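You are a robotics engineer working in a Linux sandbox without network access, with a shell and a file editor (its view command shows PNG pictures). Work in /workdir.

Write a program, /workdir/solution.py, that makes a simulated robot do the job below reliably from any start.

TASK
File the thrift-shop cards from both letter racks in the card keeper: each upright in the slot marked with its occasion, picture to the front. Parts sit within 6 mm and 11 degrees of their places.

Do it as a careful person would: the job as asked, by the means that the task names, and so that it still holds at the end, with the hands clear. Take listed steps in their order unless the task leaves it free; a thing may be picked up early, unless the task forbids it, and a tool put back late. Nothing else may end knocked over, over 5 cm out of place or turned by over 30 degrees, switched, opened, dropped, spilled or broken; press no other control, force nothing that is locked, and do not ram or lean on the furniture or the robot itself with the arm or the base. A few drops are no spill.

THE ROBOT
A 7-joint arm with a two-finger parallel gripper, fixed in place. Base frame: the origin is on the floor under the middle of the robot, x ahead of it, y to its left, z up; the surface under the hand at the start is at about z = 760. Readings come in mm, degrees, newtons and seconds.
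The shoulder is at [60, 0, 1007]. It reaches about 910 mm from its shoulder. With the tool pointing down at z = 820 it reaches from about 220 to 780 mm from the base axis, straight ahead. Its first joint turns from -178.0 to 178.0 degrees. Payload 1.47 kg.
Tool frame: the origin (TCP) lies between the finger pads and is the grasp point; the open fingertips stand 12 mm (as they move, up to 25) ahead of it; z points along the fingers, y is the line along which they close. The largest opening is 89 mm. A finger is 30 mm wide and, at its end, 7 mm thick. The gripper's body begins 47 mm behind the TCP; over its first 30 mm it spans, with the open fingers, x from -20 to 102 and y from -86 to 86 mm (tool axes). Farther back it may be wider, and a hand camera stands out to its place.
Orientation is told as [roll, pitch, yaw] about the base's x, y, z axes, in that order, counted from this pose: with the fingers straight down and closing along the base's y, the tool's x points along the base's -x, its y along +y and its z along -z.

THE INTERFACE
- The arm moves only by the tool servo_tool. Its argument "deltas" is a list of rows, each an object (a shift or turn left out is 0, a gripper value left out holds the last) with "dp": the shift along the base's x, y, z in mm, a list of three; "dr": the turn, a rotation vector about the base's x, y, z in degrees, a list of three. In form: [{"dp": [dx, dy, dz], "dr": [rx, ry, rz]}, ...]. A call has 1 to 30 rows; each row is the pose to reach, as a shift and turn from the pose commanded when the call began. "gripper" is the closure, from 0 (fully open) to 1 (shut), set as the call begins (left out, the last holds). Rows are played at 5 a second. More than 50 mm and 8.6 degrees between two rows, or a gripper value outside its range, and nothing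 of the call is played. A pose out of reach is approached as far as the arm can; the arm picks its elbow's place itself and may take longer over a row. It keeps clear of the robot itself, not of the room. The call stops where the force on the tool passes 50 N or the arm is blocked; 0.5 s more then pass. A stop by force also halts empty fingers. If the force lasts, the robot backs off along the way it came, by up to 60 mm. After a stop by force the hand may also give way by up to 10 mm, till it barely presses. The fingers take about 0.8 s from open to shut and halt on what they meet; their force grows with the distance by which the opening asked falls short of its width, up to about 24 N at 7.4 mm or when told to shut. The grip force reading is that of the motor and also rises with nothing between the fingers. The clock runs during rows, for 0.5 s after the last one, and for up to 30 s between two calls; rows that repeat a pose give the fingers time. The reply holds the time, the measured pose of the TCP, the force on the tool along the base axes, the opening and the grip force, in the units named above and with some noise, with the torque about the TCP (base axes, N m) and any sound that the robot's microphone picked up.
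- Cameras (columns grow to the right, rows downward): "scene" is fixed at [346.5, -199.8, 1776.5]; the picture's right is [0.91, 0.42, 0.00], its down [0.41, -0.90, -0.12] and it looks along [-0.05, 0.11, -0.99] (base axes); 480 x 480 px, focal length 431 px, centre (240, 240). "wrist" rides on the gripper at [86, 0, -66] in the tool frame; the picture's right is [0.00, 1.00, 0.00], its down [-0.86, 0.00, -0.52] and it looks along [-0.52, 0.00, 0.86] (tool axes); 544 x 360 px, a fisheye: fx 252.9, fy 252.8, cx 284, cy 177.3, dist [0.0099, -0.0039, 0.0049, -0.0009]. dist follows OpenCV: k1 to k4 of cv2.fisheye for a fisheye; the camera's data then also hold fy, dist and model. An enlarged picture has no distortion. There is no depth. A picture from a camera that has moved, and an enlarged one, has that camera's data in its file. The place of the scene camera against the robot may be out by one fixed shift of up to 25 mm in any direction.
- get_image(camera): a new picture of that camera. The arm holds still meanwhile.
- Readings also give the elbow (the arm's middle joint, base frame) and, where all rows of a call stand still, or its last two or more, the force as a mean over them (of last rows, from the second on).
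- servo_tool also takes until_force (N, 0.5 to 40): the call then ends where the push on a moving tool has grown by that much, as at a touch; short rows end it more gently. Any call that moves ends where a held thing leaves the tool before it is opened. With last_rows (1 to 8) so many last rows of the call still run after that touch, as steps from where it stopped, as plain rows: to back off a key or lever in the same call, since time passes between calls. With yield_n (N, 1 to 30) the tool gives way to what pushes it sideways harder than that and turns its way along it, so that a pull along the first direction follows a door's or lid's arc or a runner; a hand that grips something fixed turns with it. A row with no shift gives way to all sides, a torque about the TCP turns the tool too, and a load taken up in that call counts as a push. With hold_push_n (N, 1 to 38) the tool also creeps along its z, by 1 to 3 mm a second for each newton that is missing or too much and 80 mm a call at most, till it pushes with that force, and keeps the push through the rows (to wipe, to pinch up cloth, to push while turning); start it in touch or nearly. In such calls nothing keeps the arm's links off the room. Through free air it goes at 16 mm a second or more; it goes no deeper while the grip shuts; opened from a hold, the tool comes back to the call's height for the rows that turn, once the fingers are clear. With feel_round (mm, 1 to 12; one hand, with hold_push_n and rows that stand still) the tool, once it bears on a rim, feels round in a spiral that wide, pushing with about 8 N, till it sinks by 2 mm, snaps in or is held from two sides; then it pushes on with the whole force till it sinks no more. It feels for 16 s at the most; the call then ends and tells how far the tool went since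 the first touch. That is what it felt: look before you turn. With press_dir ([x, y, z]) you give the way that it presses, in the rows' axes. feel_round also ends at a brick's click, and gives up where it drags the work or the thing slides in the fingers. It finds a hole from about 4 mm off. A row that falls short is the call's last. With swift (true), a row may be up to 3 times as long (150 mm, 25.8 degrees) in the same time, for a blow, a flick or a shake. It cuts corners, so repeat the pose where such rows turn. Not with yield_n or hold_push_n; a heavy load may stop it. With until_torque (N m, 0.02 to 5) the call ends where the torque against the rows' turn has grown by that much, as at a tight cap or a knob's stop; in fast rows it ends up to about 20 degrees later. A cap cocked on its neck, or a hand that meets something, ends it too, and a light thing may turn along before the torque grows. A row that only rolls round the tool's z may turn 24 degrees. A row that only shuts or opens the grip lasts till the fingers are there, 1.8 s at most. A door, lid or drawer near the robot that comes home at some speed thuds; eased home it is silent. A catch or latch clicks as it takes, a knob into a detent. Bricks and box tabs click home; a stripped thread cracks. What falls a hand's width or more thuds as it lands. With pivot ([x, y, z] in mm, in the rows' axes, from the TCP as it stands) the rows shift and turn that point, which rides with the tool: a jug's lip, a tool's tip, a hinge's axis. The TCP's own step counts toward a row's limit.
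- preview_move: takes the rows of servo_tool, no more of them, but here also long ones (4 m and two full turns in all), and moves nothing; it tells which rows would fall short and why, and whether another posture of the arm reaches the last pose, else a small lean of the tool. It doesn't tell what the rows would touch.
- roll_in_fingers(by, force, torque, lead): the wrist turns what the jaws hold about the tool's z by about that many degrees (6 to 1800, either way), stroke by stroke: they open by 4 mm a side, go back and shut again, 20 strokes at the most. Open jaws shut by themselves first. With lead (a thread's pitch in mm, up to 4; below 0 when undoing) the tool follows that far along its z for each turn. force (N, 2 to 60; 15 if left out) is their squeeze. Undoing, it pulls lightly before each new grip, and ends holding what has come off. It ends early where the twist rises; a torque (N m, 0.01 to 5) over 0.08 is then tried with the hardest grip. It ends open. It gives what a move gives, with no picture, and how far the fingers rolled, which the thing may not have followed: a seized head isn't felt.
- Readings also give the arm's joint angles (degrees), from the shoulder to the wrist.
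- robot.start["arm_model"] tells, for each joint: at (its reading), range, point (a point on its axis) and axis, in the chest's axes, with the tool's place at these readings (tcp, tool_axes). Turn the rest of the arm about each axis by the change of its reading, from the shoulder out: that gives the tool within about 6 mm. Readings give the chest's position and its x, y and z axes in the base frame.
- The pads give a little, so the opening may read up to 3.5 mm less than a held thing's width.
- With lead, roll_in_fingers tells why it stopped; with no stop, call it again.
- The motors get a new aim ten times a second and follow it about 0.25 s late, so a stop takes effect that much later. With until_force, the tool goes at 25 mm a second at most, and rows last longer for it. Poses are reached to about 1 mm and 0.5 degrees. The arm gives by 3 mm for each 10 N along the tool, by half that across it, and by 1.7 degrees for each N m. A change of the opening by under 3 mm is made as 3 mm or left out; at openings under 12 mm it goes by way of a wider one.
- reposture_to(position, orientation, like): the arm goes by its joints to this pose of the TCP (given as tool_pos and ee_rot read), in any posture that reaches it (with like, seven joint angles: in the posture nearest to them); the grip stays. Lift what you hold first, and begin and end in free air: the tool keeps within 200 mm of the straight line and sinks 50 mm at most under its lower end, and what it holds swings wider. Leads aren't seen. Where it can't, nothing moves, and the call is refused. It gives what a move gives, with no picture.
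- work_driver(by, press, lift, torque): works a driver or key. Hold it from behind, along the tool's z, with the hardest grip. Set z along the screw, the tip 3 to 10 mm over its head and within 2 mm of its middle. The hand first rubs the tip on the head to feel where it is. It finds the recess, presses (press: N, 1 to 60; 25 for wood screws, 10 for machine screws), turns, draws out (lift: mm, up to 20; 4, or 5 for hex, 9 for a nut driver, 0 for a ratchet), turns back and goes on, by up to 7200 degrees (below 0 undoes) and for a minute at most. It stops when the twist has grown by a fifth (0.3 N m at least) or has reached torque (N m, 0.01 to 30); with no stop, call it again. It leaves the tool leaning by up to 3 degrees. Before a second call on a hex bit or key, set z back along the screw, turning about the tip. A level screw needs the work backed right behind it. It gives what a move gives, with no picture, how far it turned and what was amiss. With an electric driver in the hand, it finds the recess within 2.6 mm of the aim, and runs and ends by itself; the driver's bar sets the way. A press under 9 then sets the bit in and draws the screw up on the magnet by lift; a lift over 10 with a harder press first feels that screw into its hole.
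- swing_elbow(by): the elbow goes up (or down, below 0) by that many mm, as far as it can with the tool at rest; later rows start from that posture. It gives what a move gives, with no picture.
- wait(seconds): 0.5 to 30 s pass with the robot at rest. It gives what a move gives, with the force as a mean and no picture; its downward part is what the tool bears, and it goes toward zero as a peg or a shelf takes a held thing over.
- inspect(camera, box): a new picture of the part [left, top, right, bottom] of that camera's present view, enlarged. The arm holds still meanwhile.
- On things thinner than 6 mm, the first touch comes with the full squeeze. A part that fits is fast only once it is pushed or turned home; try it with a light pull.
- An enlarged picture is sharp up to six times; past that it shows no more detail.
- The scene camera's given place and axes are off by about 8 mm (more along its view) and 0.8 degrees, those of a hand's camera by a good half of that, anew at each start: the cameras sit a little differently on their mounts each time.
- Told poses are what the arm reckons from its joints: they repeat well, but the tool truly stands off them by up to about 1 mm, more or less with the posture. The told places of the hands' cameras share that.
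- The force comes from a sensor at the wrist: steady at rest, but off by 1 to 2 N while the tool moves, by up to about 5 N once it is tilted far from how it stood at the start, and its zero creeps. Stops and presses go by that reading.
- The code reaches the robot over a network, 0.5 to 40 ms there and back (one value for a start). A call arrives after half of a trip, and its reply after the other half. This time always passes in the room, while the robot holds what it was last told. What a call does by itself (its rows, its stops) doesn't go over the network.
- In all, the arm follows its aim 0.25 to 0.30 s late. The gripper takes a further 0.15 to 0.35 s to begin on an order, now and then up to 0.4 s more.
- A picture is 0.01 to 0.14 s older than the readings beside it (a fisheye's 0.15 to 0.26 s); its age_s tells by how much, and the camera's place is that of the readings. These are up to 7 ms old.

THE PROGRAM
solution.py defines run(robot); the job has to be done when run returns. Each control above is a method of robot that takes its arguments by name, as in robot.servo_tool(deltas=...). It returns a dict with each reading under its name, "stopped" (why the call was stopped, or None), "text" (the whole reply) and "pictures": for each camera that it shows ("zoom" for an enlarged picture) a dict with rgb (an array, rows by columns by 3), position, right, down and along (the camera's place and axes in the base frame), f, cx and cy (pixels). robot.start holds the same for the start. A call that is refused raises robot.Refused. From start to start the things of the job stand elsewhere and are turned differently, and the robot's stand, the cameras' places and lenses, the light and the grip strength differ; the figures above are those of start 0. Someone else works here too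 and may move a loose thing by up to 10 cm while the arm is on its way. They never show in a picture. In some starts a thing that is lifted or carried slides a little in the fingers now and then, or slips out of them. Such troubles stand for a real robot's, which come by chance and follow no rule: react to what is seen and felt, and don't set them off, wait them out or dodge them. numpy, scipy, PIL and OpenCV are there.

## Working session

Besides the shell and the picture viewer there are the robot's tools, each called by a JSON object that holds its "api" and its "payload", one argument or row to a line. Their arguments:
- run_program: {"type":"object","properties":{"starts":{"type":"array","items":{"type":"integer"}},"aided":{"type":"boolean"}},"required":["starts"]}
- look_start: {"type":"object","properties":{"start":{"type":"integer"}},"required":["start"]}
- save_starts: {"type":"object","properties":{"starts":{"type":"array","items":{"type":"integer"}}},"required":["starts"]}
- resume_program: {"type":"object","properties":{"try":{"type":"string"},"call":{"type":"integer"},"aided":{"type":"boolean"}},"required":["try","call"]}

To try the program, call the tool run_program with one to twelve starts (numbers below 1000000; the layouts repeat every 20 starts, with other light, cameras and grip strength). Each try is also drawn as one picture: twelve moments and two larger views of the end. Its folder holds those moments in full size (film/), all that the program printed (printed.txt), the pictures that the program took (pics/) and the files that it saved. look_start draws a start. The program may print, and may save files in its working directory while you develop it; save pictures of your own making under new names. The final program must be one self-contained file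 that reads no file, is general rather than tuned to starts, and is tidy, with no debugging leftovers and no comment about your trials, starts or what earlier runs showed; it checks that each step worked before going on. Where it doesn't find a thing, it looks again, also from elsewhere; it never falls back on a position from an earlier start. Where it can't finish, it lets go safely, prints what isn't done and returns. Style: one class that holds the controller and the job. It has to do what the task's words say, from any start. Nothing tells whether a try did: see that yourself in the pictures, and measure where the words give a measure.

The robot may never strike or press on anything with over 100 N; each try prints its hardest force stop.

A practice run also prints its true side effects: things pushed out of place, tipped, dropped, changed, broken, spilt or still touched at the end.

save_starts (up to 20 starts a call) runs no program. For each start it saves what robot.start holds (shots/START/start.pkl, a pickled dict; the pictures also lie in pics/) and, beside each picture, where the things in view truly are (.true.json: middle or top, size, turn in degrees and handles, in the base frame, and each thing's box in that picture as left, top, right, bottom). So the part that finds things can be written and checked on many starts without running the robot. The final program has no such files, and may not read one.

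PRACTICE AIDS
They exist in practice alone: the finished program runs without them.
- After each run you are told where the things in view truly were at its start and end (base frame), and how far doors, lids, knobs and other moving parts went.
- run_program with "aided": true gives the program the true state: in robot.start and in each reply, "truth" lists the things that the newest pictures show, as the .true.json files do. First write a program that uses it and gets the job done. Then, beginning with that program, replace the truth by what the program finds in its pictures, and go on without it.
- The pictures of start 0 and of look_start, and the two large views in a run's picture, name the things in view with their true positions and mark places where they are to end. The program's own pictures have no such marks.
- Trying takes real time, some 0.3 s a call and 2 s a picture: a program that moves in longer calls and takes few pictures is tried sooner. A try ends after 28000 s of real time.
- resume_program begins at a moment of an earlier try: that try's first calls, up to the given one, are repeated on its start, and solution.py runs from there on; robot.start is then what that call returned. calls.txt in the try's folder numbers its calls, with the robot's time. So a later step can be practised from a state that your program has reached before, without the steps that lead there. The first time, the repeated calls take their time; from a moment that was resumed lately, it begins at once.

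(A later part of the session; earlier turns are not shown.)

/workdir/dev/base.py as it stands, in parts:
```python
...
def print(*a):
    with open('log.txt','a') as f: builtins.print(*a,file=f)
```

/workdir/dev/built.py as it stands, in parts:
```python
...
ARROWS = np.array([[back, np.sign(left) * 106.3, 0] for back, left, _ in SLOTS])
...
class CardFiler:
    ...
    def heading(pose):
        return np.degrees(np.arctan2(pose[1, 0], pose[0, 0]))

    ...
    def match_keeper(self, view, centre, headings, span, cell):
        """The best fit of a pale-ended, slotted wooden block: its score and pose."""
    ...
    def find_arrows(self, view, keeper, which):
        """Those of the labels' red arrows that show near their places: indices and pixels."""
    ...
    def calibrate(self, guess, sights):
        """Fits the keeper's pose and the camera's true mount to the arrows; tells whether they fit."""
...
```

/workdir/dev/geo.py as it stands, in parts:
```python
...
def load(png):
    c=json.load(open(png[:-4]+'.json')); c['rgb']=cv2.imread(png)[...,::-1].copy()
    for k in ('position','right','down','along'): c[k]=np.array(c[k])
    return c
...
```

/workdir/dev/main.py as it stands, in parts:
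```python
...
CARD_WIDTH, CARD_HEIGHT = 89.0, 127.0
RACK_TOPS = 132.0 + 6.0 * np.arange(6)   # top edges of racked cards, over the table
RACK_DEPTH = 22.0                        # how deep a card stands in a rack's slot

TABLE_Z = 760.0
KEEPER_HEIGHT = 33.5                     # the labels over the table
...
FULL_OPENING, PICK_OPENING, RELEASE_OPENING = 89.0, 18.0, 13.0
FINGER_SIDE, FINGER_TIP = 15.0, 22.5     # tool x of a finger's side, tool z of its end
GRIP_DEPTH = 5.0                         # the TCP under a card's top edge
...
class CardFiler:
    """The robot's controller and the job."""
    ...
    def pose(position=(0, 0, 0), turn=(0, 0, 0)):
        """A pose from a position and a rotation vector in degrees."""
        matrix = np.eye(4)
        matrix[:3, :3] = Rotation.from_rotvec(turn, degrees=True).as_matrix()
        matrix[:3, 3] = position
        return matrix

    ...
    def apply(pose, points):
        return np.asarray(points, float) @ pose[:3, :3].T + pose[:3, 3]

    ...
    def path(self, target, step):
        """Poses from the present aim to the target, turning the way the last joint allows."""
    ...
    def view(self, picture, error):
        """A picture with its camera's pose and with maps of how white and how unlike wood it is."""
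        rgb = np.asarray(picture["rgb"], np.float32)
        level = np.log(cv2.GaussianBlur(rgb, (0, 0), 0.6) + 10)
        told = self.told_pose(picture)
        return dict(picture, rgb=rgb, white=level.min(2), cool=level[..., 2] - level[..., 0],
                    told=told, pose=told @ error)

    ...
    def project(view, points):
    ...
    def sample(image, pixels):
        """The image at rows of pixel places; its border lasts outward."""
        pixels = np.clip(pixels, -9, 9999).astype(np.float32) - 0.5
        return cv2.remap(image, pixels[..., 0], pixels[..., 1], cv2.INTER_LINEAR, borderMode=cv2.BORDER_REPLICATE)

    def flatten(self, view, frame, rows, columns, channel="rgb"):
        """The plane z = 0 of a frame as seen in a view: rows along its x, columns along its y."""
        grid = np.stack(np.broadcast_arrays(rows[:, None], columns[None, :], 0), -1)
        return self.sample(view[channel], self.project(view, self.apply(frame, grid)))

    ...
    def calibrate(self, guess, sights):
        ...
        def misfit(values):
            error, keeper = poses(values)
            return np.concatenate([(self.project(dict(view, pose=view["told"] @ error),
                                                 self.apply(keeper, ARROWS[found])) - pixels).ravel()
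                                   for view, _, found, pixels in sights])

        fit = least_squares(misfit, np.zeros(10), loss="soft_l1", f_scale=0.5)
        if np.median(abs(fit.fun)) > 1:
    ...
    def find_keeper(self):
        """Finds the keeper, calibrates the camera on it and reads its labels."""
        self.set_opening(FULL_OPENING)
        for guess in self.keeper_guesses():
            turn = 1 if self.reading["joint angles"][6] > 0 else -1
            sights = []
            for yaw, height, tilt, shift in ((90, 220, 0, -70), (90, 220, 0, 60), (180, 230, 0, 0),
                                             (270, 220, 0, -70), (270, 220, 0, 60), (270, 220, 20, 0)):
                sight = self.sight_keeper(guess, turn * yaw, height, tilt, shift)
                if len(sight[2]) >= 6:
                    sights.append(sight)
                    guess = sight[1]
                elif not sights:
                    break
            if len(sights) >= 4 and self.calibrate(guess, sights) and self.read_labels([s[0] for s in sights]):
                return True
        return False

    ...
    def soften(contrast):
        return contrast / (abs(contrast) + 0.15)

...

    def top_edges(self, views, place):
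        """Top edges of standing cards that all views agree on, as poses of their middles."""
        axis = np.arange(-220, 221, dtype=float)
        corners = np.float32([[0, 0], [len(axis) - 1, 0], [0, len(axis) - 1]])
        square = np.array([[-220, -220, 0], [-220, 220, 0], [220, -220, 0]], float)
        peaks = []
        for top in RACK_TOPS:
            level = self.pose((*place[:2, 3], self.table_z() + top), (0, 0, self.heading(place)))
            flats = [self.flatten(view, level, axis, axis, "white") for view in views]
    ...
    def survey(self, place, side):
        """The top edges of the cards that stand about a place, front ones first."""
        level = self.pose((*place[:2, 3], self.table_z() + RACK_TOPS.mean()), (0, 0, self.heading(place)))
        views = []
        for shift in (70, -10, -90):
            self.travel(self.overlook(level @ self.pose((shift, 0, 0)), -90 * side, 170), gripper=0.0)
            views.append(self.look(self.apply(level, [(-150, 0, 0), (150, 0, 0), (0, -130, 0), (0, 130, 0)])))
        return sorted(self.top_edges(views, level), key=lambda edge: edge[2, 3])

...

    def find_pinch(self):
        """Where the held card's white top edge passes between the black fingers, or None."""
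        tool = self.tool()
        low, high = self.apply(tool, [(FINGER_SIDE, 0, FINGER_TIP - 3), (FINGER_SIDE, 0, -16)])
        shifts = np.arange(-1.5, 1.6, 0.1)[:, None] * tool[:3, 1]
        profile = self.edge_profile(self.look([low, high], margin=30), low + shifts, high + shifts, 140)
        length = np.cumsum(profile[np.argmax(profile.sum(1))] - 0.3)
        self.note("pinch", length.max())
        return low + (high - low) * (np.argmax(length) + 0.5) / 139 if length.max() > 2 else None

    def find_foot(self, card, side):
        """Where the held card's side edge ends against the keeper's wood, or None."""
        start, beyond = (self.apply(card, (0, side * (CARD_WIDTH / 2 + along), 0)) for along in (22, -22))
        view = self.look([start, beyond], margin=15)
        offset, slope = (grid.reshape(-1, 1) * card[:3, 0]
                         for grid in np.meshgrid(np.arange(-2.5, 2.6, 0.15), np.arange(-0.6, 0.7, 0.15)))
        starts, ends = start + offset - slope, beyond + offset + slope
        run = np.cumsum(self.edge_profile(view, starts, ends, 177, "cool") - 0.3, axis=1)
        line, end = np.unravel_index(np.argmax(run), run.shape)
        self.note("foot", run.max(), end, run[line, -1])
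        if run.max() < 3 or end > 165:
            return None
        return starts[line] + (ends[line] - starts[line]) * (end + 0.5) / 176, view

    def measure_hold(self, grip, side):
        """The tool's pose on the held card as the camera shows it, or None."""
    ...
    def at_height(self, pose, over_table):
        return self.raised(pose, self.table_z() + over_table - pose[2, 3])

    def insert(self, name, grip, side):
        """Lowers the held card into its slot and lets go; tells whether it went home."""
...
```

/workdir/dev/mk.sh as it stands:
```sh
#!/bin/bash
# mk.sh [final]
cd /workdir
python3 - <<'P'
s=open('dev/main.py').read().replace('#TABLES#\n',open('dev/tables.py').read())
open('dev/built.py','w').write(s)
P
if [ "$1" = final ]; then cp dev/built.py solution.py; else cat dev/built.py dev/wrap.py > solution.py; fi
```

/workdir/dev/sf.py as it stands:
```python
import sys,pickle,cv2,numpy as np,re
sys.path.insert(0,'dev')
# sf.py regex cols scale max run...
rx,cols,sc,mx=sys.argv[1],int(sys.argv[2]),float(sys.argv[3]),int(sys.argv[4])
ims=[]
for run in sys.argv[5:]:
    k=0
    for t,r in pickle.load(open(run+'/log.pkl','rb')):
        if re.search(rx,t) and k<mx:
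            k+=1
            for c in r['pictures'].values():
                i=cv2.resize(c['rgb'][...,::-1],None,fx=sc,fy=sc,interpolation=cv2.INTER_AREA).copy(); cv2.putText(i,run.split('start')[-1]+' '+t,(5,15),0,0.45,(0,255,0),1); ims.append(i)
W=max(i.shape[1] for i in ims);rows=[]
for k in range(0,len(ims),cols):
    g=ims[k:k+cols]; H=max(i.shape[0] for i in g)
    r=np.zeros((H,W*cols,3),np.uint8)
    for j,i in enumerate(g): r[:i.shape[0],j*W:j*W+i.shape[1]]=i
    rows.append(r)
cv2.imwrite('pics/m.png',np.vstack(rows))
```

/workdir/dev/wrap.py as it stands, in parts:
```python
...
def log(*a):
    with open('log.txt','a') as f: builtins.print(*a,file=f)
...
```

View /workdir/pics/m.png

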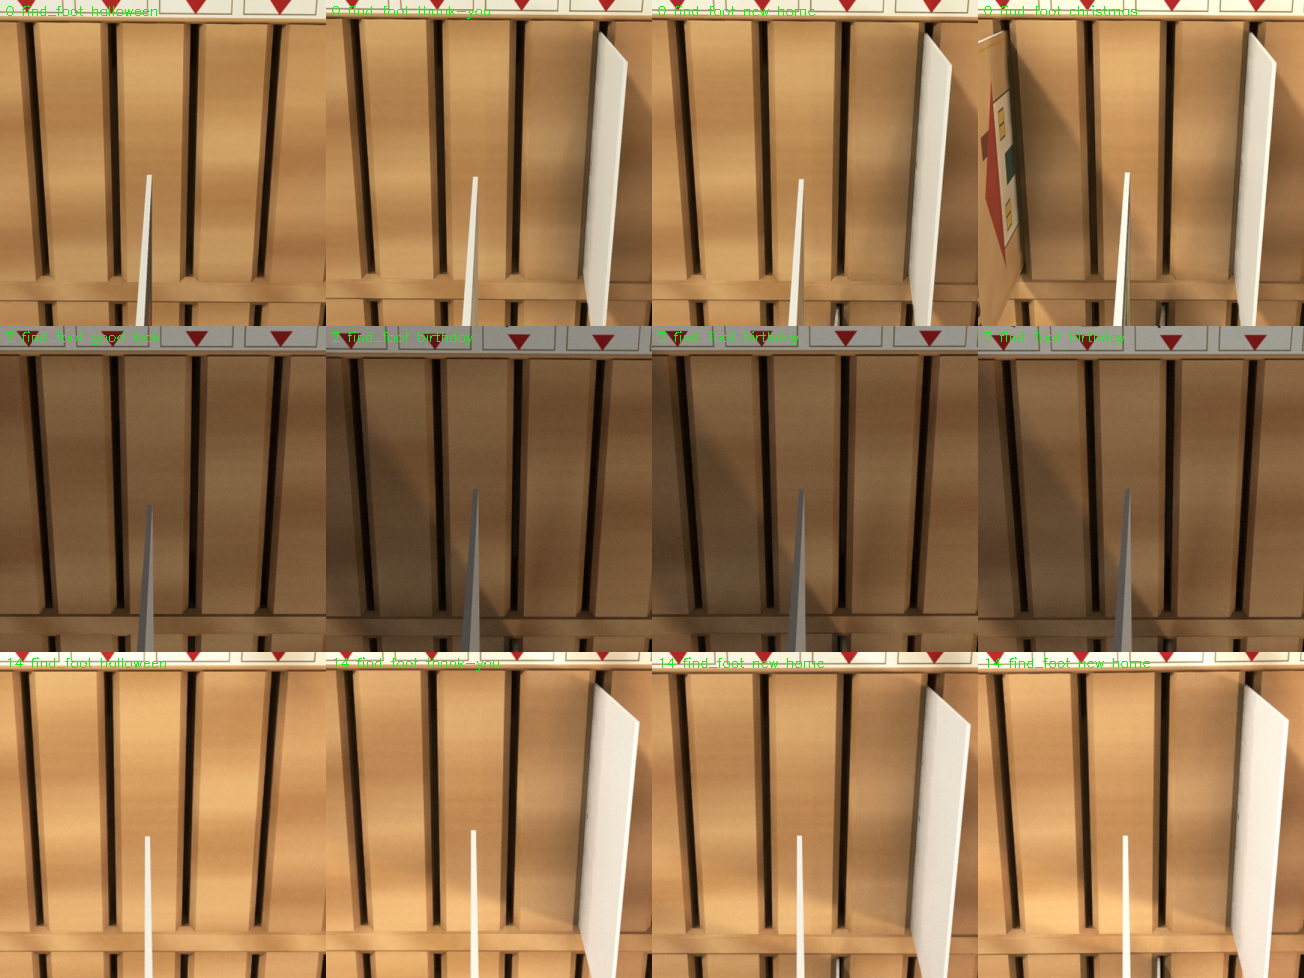

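```bash
cd /workdir; sed -i 's/for along in (22, -22))/for along in (-22, 22))/' dev/main.py; bash dev/mk.sh
cat > dev/off.py <<'P'
import sys,pickle,glob; sys.path.insert(0,'dev')
from built import *
np.set_printoptions(precision=2,suppress=True,linewidth=200)
class Rb:
    def __init__(s,n): s.start=pickle.load(open(f'shots/{int(n)%20}/start.pkl','rb'))
class Off(CardFiler):
    def __init__(s,run):
        CardFiler.__init__(s,Rb(run.split('start')[-1])); s.L=pickle.load(open(run+'/log.pkl','rb')); s.notes=[]; s.run_=run
    def at(s,i):
        s.i=i; t,r=s.L[i]; s.mount_error=r['err']; s.keeper=r['keeper']; s._tool=r['tool']; s.notes=[]; return r
    def tool(s): return getattr(s,'_tool',None) if hasattr(s,'_tool') else CardFiler.tool(s)
    def v(s,i): return s.view(s.L[i][1]['pictures']['zoom'],s.L[i][1]['err'])
    def look(s,*a,**k): s.i+=1; return s.v(s.i-1)
    def note(s,*a): s.notes.append(a)
    def idx(s,tag): return [i for i,(t,r) in enumerate(s.L) if t.startswith(tag)]
    def truth(s,i): return {t['name']:t for t in (s.L[i][1]['truth'] or [])}
P
cat > dev/thold.py <<'P'
from off import *
for run in sys.argv[1:]:
    f=Off(run)
    for i in f.idx('find_pinch')[:14]:
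        r=f.at(i); a=f.L[i+1][1]['args']; grip=np.linalg.inv(a['card'])@r['tool']
        h=f.measure_hold(grip,a['side']); name=f.L[i][0][11:]
        t={**f.truth(i+1),**f.truth(i)}.get(f'small {name} card')
        if h is None: print(name,None,f.notes); continue
        c=f.tool()@np.linalg.inv(h)
        print(run[-7:],name.ljust(10),np.array(f.notes[1][1:]),f.notes[2][1],(f.apply(c,(0,0,63.5))-t['centre'])@c[:3,:3] if t else None,t and t['tilt'])
P
python3 dev/thold.py runs/008_start0 runs/008_start14 runs/008_start2
```

```text
_start0 halloween  [40.14 86.   14.15] [-3.91  0.24 -0.08] [ 0.22 -1.14  2.31] 0
_start0 thank-you  [38.16 86.   11.63] [-2.67  0.1  -0.14] [-0.54 -1.01  3.27] 0
_start0 new home   [39.63 84.   12.13] [-2.49 -0.17 -0.13] [ 0.08 -1.53  1.2 ] 0
_start0 christmas  [37.77 89.   11.79] [-8.76  1.22 -0.29] [-0.1  -1.33  8.15] 0
_start0 new baby   [31.86 86.    4.9 ] [-8.86  0.84 -0.2 ] [ 0.2  -1.45  8.35] 0
_start0 valentine  [40.78 97.   16.47] [-3.3   1.59 -0.12] [-0.23  0.18  3.23] 0
_start0 wedding    [31.65 89.    5.63] [-2.08 -0.42 -0.32] [-0.32 -0.68  1.08] 0
_start0 good luck  [31.03 87.    2.4 ] [-1.4  -0.09 -0.25] [-0.55 -0.61  0.7 ] 0
_start0 birthday   [30.38 84.   -0.29] [-1.25  0.31 -0.18] [-0.48 -0.12  1.45] 0
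_start0 easter     [32.84 92.    6.7 ] [-1.48 -0.74 -0.1 ] [ 0.4  -0.66  0.5 ] 0
_start0 get-well   [33.37 93.    7.26] [-1.7  -0.89 -0.17] [-0.47 -0.4   0.91] 0
start14 halloween  [43.   85.   15.24] [-9.12  0.82  0.25] [ 0.55 -1.33  8.51] 1
start14 thank-you  [45.23 91.   19.94] [-1.51  0.63  0.17] [ 0.08 -0.03  0.51] 0
start14 new home   [43.23 86.   16.01] [-8.6   0.89  0.33] [ 0.74 -1.4   8.18] 0
start14 new home   [43.09 85.   15.06] [-2.45 -0.03  0.45] [0.26 0.13 2.05] 0
start14 new home   [43.26 86.   15.08] [-8.59  0.89  0.55] [ 0.56 -0.81  8.58] 0
start14 christmas  [45.49 87.   19.08] [-9.05  1.08  0.26] [ 0.76 -0.88  7.94] 0
start14 new baby   [47.01 93.   22.68] [-9.09  1.89  0.19] [0.39 0.02 7.52] 0
start14 valentine  [49.   96.   25.28] [-2.34  1.38  0.25] [1.04 1.14 0.59] 0
start14 wedding    [35.32 90.    8.67] [-1.3  -0.48  0.23] [ 0.03 -0.12  0.5 ] 0
start14 good luck  [ 39.26 102.    17.05] [-2.14 -2.13  0.08] [ 0.68 -0.66  1.19] 0
start14 good luck  [ 39.26 103.    17.63] [-1.61 -2.2   0.38] [ 0.59 -1.31  0.39] 0
start14 good luck  [ 38.9  102.    15.37] [-2.14 -2.13  0.38] [ 0.59 -1.66  1.22] 0
start14 good luck  [ 39.31 103.    16.53] [-2.35 -2.29  0.3 ] [ 0.29 -1.3   1.54] 0
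start14 birthday   [32.6  86.    5.92] [-1.92 -0.04  0.52] [0.63 0.44 1.52] 0
_start2 good luck  [26.79 88.   -1.49] [-2.36 -0.32  0.27] [ 0.56 -0.94  4.67] 0
_start2 birthday   [ 21.82 102.    -0.55] [-2.15 -2.1   0.06] [-0.07 -2.39  4.09] 1
_start2 birthday   [ 22.45 102.     0.45] [-2.15 -2.1   0.14] [ 0.35 -3.12  4.29] 0
_start2 birthday   [ 21.76 101.    -0.33] [-2.18 -1.97  0.21] [-0.03 -2.2   4.22] 1
_start2 birthday   [ 22.25 103.     1.12] [-2.36 -2.25  0.14] [ 0.52 -2.18  4.7 ] 0
_start2 birthday   [ 22.21 103.    -1.07] [-2.36 -2.25  0.21] [ 0.51 -2.52  4.2 ] 0
_start2 birthday   [ 21.71 103.     1.63] [-2.11 -2.22  0.22] [ 0.35 -2.47  4.78] 1
_start2 easter     [ 21.92 102.     0.53] [-2.39 -2.13  0.14] [ 0.54 -2.75  4.23] 0
_start2 easter     [ 21.76 101.    -0.14] [-2.67 -2.03  0.14] [-0.34 -2.55  4.9 ] 0
_start2 easter     [ 21.1  102.    -1.67] [-2.39 -2.12  0.05] [-0.09 -2.36  4.34] 0
_start2 easter     [ 21.59 102.    -0.22] [-2.64 -2.15  0.14] [ 0.32 -3.06  4.69] 0
_start2 easter     [ 21.21 102.    -0.81] [-2.39 -2.13  0.21] [ 0.12 -2.23  3.93] 0
_start2 easter     [ 20.71 101.    -1.13] [-2.18 -1.97  0.2 ] [ 0.41 -2.41  4.32] 0
_start2 wedding    [ 21.37 101.    -0.15] [-2.18 -1.97 -0.01] [ 0.7  -2.62  4.6 ] 0
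```

```bash
cd /workdir; python3 dev/sf.py find_pinch 4 0.6 4 runs/008_start0 runs/008_start2 runs/008_start14
```

```text
(no output)
```

View /workdir/pics/m.png

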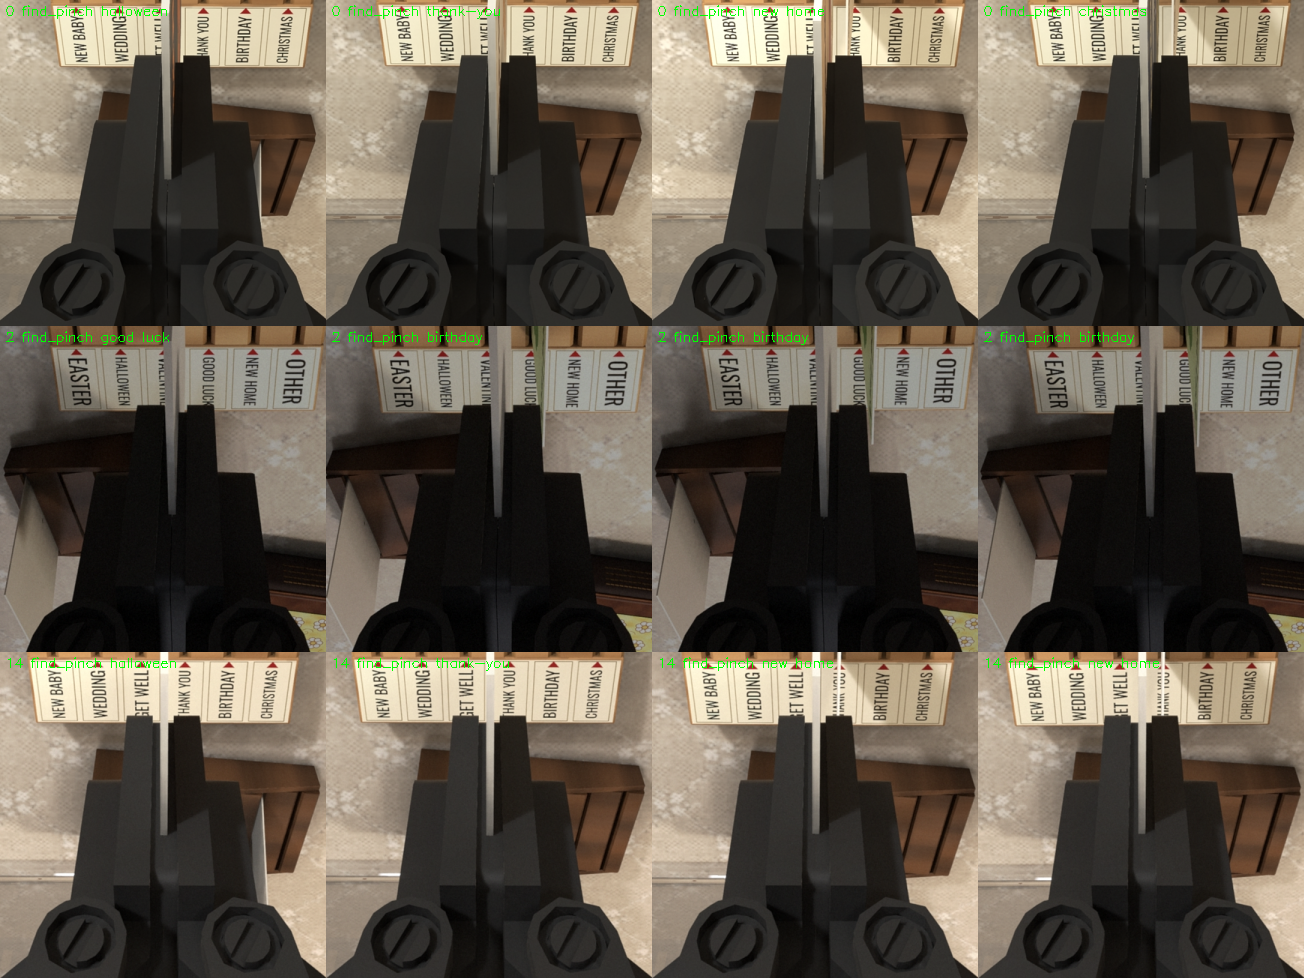

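```bash
cd /workdir; cat > dev/vex.py <<'P'
from off import *
ims=[]
for spec in sys.argv[1:]:
    run,name=spec.split(':'); f=Off(run)
    i=f.idx('pick '+name)[0]
    for j in (i-1,i):
        r=f.at(j); v=f.v(j); im=np.ascontiguousarray(v['rgb'][...,::-1].astype(np.uint8))
        t={**f.truth(i-1),**f.truth(i)}[f'small {name} card']
        c=f.pose(t['centre'],(0,0,t['yaw']+90))@f.pose(turn=(0,6,0))
        for p in f.project(v,f.apply(c,[(0,a*44.5,b) for a in(1,-1) for b in (63.5,-20)])): cv2.circle(im,tuple(p.astype(int)),5,(0,0,255),1)
        ims.append(cv2.resize(im,(400,400),interpolation=cv2.INTER_AREA))
cv2.imwrite('pics/m.png',np.vstack([np.hstack(ims[k:k+4]) for k in range(0,len(ims),4)]))
P
python3 dev/vex.py "runs/008_start14:good luck" runs/008_start14:get-well runs/008_start2:birthday runs/008_start2:easter runs/008_start0:wedding runs/008_start0:valentine
```

```text
(no output)
```

View /workdir/pics/m.png

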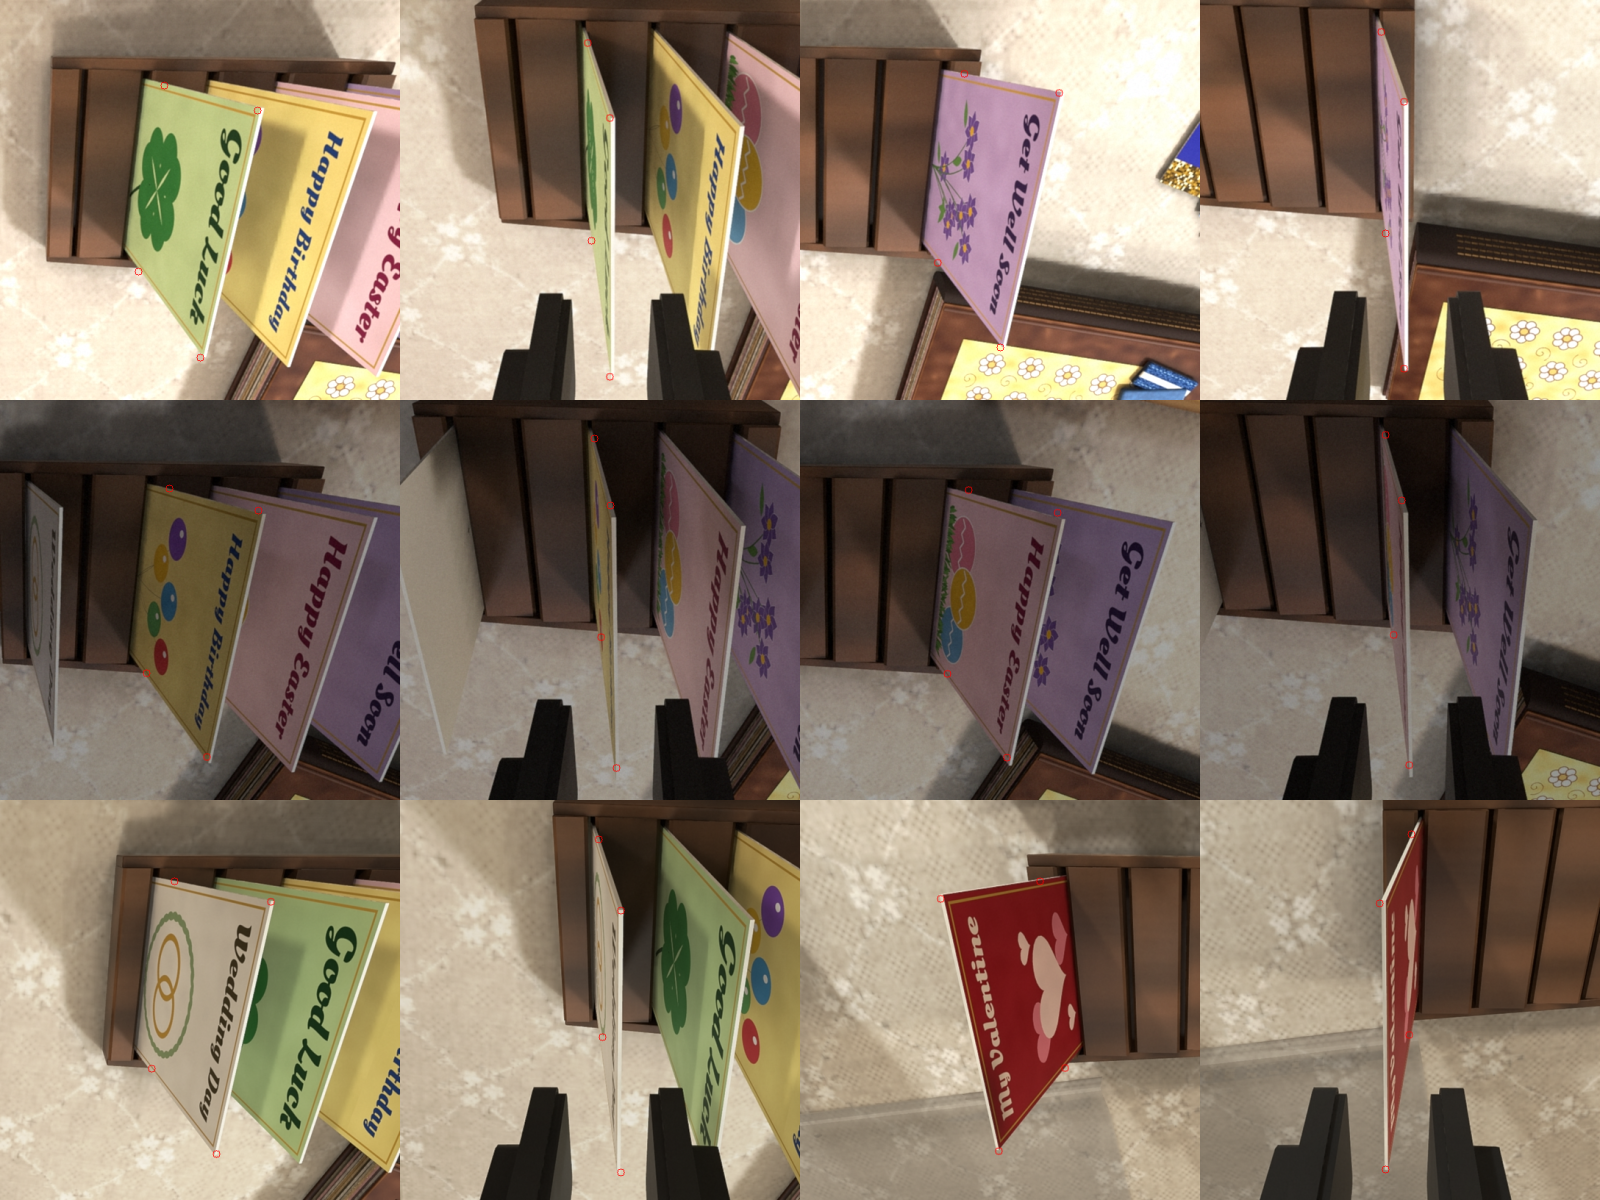

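```bash
cd /workdir
grep -E '^card|FILED|edge' runs/008_start2/log.txt | cut -c1-100 | tail -48 | head -40; cat runs/008_start2/printed.txt; grep -v 'None$' runs/008_start2/moves.txt | grep -v 'as much as' | cut -c1-330 | head; awk -F'err' '{print $2}' runs/008_start2/moves.txt | grep -oE '\] [0-9]{3} ' | sort | uniq -c | tail -8
cat > dev/tcal.py <<'P'
from off import *
import built
for run in sys.argv[1:]:
    f=Off(run); I=f.idx('sight'); K=[f.truth(i)['card keeper'] for i in I if 'card keeper' in f.truth(i)][0]
    g=f.pose((*K['centre'][:2],793.5),(0,0,K['yaw']+90)); S=[]
    for i in I:
        v=f.view(f.L[i][1]['pictures']['zoom'],np.eye(4)); sc,seen=f.match_keeper(v,g[:3,3],f.heading(g)+np.arange(-6,6.1,1.5),220,2)
        S.append((v,seen,*f.find_arrows(v,seen,range(12))))
    print(run,f.calibrate(g,S),[len(s[2]) for s in S],f.keeper[:3,3]-g[:3,3],round(f.heading(f.keeper)-f.heading(g),2),f.mount[:3,:3]@f.mount_error[:3,3],f.mount[:3,:3]@Rotation.from_matrix(f.mount_error[:3,:3]).as_rotvec(degrees=True))
    print('  tilts',[round(float(np.degrees(np.arccos(-f.L[i][1]['tool'][2,2])))) for i in I], [np.abs(f.project(dict(v,pose=v['told']@f.mount_error),f.apply(f.keeper,ARROWS[fo]))-px).mean().round(2) for v,_,fo,px in S])
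P
python3 dev/tcal.py runs/008_start*
```

```text
    edge [1.25] [600.81 260.02 912.52  55.18]
    edge [1.13] [584.5  234.83 906.52  55.18]
    edge [1.05] [554.24 219.33 900.52  55.18]
    edge [0.76] [552.45 185.25 900.52  55.18]
    edge [0.71] [619.83 282.12 924.52  55.18]
    edge [0.43] [813.03 314.09 894.52  15.18]
card good luck None err [ 0.79 -1.82  2.45] -0.5
  FILED good luck True [1.97 0.17] 1 [768.0, 895.0] bias (1, 1)
card wedding None err [-4.16 -0.4   8.11] -0.2
card birthday None err [-1.84 -0.29  2.42] -0.2
card easter None err [ 0.05 -1.59  2.48] -0.3
card get-well None err [-4.38  0.05  8.07] -0.5
    edge [0.71] [620.4  282.94 924.52  55.18]
    edge [0.51] [560.41 180.93 900.52  55.18]
    edge [0.44] [814.61 308.3  894.52  15.18]
card wedding None err [-5.61 -1.13  7.97] -0.5
card get-well None err [-4.97 -0.12  8.02] -0.2
    edge [0.73] [627.36 277.52 924.52  53.18]
    edge [0.59] [551.88 184.43 894.52  55.18]
    edge [0.44] [812.81 311.6  894.52  17.18]
card wedding None err [-0.57 -0.75  2.46] -0.5
card get-well None err [-0.25 -3.92  8.2 ] -0.3
    edge [1.35] [258.94 628.78 906.52  35.18]
    edge [1.2] [307.49 664.7  918.52  33.18]
    edge [1.19] [275.26 659.17 912.52  33.18]
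    edge [1.1] [232.11 614.76 900.52  35.18]
    edge [1.07] [207.31 596.82 894.52  33.18]
    edge [0.59] [336.63 671.3  912.52  35.18]
card halloween None err [ 1.34 -0.09  2.65] 0.3
card thank-you None err [2.9  0.02 2.52] 0.2
card new home None err [2.34 0.   2.5 ] 0.3
card new baby None err [-14.23   0.02  -1.97] 0.5
  FILED new baby True [-24.8  191.45] 6 [790.0, 916.0] bias (1.5, 1)
card valentine None err [ 7.56  4.91 -8.91] 0.3
card new baby None err [ 1.91 -0.6   2.44] 0.3
    edge [1.24] [258.36 629.59 906.52  35.18]
    edge [1.05] [232.69 613.95 900.52  35.18]
    edge [0.61] [338.36 674.14 924.52  33.18]
card thank-you None err [3.32 0.31 2.44] 0.5
card new home None err [3.51 0.16 2.53] 0.3
      4 ] 625 
      3 ] 626 
      6 ] 627 
     15 ] 628 
     14 ] 629 
     16 ] 630 
     12 ] 631 
      7 ] 632 
runs/008_start0 True [12, 12, 12, 12, 12, 12] [-0.58 -0.57 -0.21] -0.04 [-2.68  2.84  2.45] [-0.16 -0.17 -0.5 ]
  tilts [0, 0, 0, 0, 0, 20] [np.float64(0.26), np.float64(0.27), np.float64(0.08), np.float64(0.27), np.float64(0.15), np.float64(0.19)]
runs/008_start14 True [12, 12, 12, 12, 12, 12] [ 0.75  0.06 -0.85] -0.03 [ 1.45 -0.22 -2.19] [0.32 0.29 0.31]
  tilts [0, 0, 0, 0, 0, 20] [np.float64(0.3), np.float64(0.23), np.float64(0.11), np.float64(0.12), np.float64(0.17), np.float64(0.12)]
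runs/008_start2 True [12, 12, 12, 12, 12, 12] [ 0.9  -0.55  2.52] 0.18 [-2.46  3.63 -1.83] [-0.05  0.24 -0.13]
  tilts [0, 0, 0, 0, 0, 20] [np.float64(0.5), np.float64(0.4), np.float64(0.2), np.float64(0.35), np.float64(0.45), np.float64(0.29)]
```

```bash
cd /workdir; cat > dev/edit.py <<'P'
import re
class Ed:
    def __init__(e,p='/workdir/dev/main.py'): e.p=p; e.s=open(p).read()
    def sub(e,a,b):
        assert e.s.count(a)==1,(e.s.count(a),a); e.s=e.s.replace(a,b)
    def method(e,name,new):
        m=re.search(r'    def '+name+r'\(.*?(?=\n    def |\n    @static|\n    # ---|\n\ndef run)',e.s,re.S); assert m,name
        e.s=e.s[:m.start()]+(new.strip('\n')+'\n' if new else '')+e.s[m.end()+(0 if new else 1):]
    def save(e): open(e.p,'w').write(e.s)
P
cat > /tmp/e.py <<'P'
import sys; sys.path.insert(0,'/workdir/dev')
from edit import Ed
e=Ed()
e.sub('''            return np.concatenate([(self.project(dict(view, pose=view["told"] @ error),
                                                 self.apply(keeper, ARROWS[found])) - pixels).ravel()
                                   for view, _, found, pixels in sights])

        fit = least_squares(misfit, np.zeros(10), loss="soft_l1", f_scale=0.5)''','''            arrows = [(self.project(dict(view, pose=view["told"] @ error), self.apply(keeper, ARROWS[found]))
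                       - pixels).ravel() for view, _, found, pixels in sights]
            return np.concatenate([*arrows, np.full(16, keeper[2, 3] - KEEPER_HEIGHT - TABLE_Z)])

        fit = least_squares(misfit, np.zeros(10), loss="soft_l1", f_scale=0.5)''')
e.sub('''((90, 220, 0, -70), (90, 220, 0, 60), (180, 230, 0, 0),
                                             (270, 220, 0, -70), (270, 220, 0, 60), (270, 220, 20, 0)):''','''((90, 270, 0, -70), (90, 190, 0, 60), (180, 200, 0, 0),
                                             (270, 270, 0, -70), (270, 190, 0, 60), (270, 220, 20, 0)):''')
e.method('find_pinch','''
    def find_pinch(self):
        """Where the held card's white top edge passes between the black fingers, or None."""
        tool = self.tool()
        line = np.linspace(*self.apply(tool, [(PAD_SIDE, 0, FINGER_TIP - 4), (PAD_SIDE, 0, -18)]), 146)
        view = self.look(line, margin=30)
        shifts = np.arange(-1.5, 1.6, 0.1)[:, None, None] * tool[:3, 1]
        white = self.sample(view["white"], self.project(view, line + shifts))
        white = white[np.argmax(white[:, :40].sum(1))]
        drop = np.convolve(white, np.repeat([-1, 1], 4) / 4, "valid")
        self.note("pinch", drop.max())
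        return line[np.argmax(drop) + 4] if drop.max() > 0.4 else None
''')
e.sub("FINGER_SIDE, FINGER_TIP = 15.0, 22.5     # tool x of a finger's side, tool z of its end","PAD_SIDE, FINGER_TIP = 14.0, 22.5        # tool x of a pad's side, tool z of a finger's end")
e.sub("RACK_DEPTH = 22.0 ","RACK_PITCH = 30.0\nRACK_DEPTH = 22.0 ")
e.method('top_edges','''
    def edge_map(self, flats, angle, back):
        """How well all views agree on a card's top edge at this angle, about a place this far back."""
        square = np.float32([[0, 0], [0, 100], [100, 0]])
        source = self.apply(self.pose(turn=(0, 0, angle)), np.c_[square - RACK_SEARCH + (back, 0), np.zeros(3)])
        warp = cv2.getAffineTransform(np.float32(source[:, 1::-1] + len(flats[0]) // 2), square[:, ::-1].copy())
        scores = []
        for flat in flats:
            image = cv2.warpAffine(flat, warp, (2 * RACK_SEARCH + 1,) * 2, borderMode=cv2.BORDER_REPLICATE)
            image = cv2.blur(image, (5, 1))
            ridge = self.soften(image - np.maximum(np.roll(image, 2, 0), np.roll(image, -2, 0)))
            ridge = cv2.dilate(np.maximum(ridge, 0), np.ones((2, 1)))
            scores.append(cv2.blur(ridge, (int(CARD_WIDTH), 1), borderType=cv2.BORDER_CONSTANT))
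        return cv2.dilate((np.min(scores, 0) + np.mean(scores, 0)) / 2, np.ones((3, 1)))

    def match_rack(self, views, place):
        """The best fit of a rack's stair of top edges: for each step its score and its middle's pose."""
        axis = np.arange(-RACK_SEARCH - 100, RACK_SEARCH + 101, dtype=float)
        levels = [self.at_height(place, top) for top in RACK_TOPS]
        backs = RACK_PITCH * (np.arange(len(levels)) - (len(levels) - 1) / 2)
        flats = [[self.flatten(view, level, axis, axis, "white") for view in views] for level in levels]
        grid = np.stack([*np.meshgrid(axis[100:-100], axis[100:-100], indexing="ij"), 0 * flats[0][0][100:-100, 100:-100]], -1)
        best = (-1, [])
        for angle in np.arange(-44, 45, 2.0):
            turn = self.pose(turn=(0, 0, angle))
            maps = np.array([self.edge_map(flat, angle, back) for flat, back in zip(flats, backs)])
            offset = abs(self.apply(np.linalg.inv(self.keeper) @ place @ turn, grid))
            total = np.clip(maps - 0.2, 0, None).sum(0) * ((offset[..., 0] > 150) | (offset[..., 1] > 190))
            row, column = np.unravel_index(np.argmax(total), total.shape)
            if total[row, column] > best[0]:
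                middle = turn @ self.pose(grid[row, column] - (0.5, 0, 0))
                best = (total[row, column], [(score, level @ middle @ self.pose((back, 0, 0)))
                                             for score, level, back in zip(maps[:, row, column], levels, backs)])
        self.note("rack", np.array([score for score, _ in best[1]]), best[1][0][1])
        return best[1]
''')
e.sub("        return sorted(self.top_edges(views, level), key=lambda edge: edge[2, 3])","        return [top for score, top in self.match_rack(views, level) if score > 0.25]")
e.sub("RACK_PITCH = 30.0\n","RACK_PITCH = 30.0\nRACK_SEARCH = 190                        # how far about a place a rack is looked for\n")
e.save()
P
python3 /tmp/e.py; bash dev/mk.sh; python3 dev/tcal.py runs/008_start* | grep True; python3 dev/thold.py runs/008_start0 runs/008_start14 runs/008_start2 | awk 'NR%3==0'
cat > dev/track.py <<'P'
from off import *
import time
for run in sys.argv[1:]:
    f=Off(run); I=f.idx('survey')
    for i in I[::3]:
        r=f.at(i); V=[f.v(j) for j in (i,i+1,i+2)]; T={**f.truth(i),**f.truth(i+1),**f.truth(i+2)}
        t0=time.time(); R=f.match_rack(V,r['args']['level']); o=[]
        tops=[f.apply(f.pose(t['centre'],(0,0,t['yaw']+90)),(6.6,0,63.2)) for k,t in T.items() if k.startswith('small')]
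        for sc,p in R:
            d=min((f.apply(np.linalg.inv(p),t) for t in tops),key=np.linalg.norm) if tops else np.full(3,99)
            o.append('%.2f%s'%(sc,'(%d,%d,%d)'%tuple(d.round()) if np.linalg.norm(d)<20 else ''))
        print(run[5:],*o,round(time.time()-t0,1))
P
python3 dev/track.py runs/008_start*
```

```text
runs/008_start0 True [12, 12, 12, 12, 12, 12] [-0.58 -0.58 -0.03] -0.04 [-2.72  2.84  2.26] [-0.16 -0.16 -0.5 ]
runs/008_start14 True [12, 12, 12, 12, 12, 12] [ 0.76  0.09 -0.1 ] -0.02 [ 1.28 -0.17 -2.95] [0.34 0.32 0.31]
runs/008_start2 True [12, 12, 12, 12, 12, 12] [ 0.95 -0.63  0.17] 0.13 [-2.24  3.46  0.41] [-0.09  0.19 -0.09]
_start0 new home   [39.63 84.   12.13] [-8.83  0.58 -0.2 ] [ 0.01 -2.27  7.51] 0
_start0 valentine  [40.78 97.   16.47] [-8.17  2.2  -0.17] [-0.28 -0.45  8.1 ] 0
_start0 birthday   [30.38 84.   -0.29] [-0.51  0.39 -0.18] [-0.49 -0.2   0.71] 0
start14 halloween  [43.   85.   15.24] [-0.72 -0.24  0.23] [ 0.53 -0.26  0.13] 1
new home None [('pinch', np.float64(0.38312792778015137)), ('foot', np.float32(43.08949), np.int64(85), np.float32(15.055119))]
start14 new baby   [47.01 93.   22.68] [-0.97  0.82  0.18] [ 0.37  1.08 -0.62] 0
start14 good luck  [ 39.26 102.    17.05] [-0.69 -1.95  0.08] [ 0.68 -0.84 -0.25] 0
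start14 good luck  [ 39.31 103.    16.53] [-0.41 -2.04  0.29] [ 0.28 -1.55 -0.4 ] 0
_start2 birthday   [ 21.82 102.    -0.55] [-1.43 -2.01  0.06] [-0.08 -2.47  3.37] 1
_start2 birthday   [ 22.25 103.     1.12] [-1.64 -2.16  0.13] [ 0.51 -2.27  3.98] 0
_start2 easter     [ 21.92 102.     0.53] [-1.67 -2.04  0.13] [ 0.53 -2.84  3.5 ] 0
_start2 easter     [ 21.59 102.    -0.22] [-1.67 -2.04  0.13] [ 0.31 -3.19  3.71] 0
_start2 wedding    [ 21.37 101.    -0.15] [-0.97 -1.83 -0.02] [ 0.68 -2.76  3.38] 0
008_start0 0.58(-1,0,0) 0.60(-1,1,0) 0.72(0,1,0) 0.77(-1,0,0) 0.71(-1,0,0) 0.38(0,0,0) 4.4
008_start0 0.43(1,-2,0) 0.60(1,-2,0) 0.54(1,-2,0) 0.59(1,-1,0) 0.40(1,-1,0) 0.04 5.2
008_start0 0.31 0.08 0.05 0.06 0.04 0.03 4.4
008_start0 0.28 0.10 0.04 0.06 0.04 0.02 4.8
008_start14 0.37(-1,-1,1) 0.56(-1,-1,1) 0.65(-1,-1,1) 0.71(-1,-1,1) 0.62(-2,-1,1) 0.33(-2,-1,1) 5.4
008_start14 0.30(-1,2,1) 0.62(-1,1,1) 0.59(-1,1,1) 0.50(-1,0,1) 0.28(-1,0,1) 0.01 4.3
008_start14 0.30 0.10 0.03 0.05 0.03 0.02 4.9
008_start14 0.29 0.11 0.03 0.04 0.03 0.03 3.8
008_start2 0.25(1,-1,-2) 0.54(1,-1,-2) 0.56(1,-2,-2) 0.63(1,-1,-2) 0.28(1,-2,-2) 0.03 4.9
008_start2 0.01 0.27(0,0,-8) 0.03 0.03 0.02 0.35(0,-1,-8) 4.8
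008_start2 0.01 0.28(0,0,-8) 0.03 0.02 0.03 0.37(0,-1,-8) 4.5
008_start2 0.54(-2,0,-2) 0.52(-2,1,-2) 0.66(-1,1,-2) 0.63(-1,2,-2) 0.60(-1,2,-2) 0.28(-1,2,-2) 4.5
008_start2 0.03 0.52(-2,1,-2) 0.61(-2,1,-2) 0.02 0.08 0.28(-2,-1,-2) 4.1
008_start2 0.04 0.03 0.70(0,1,-2) 0.03 0.01 0.02 4.2
```

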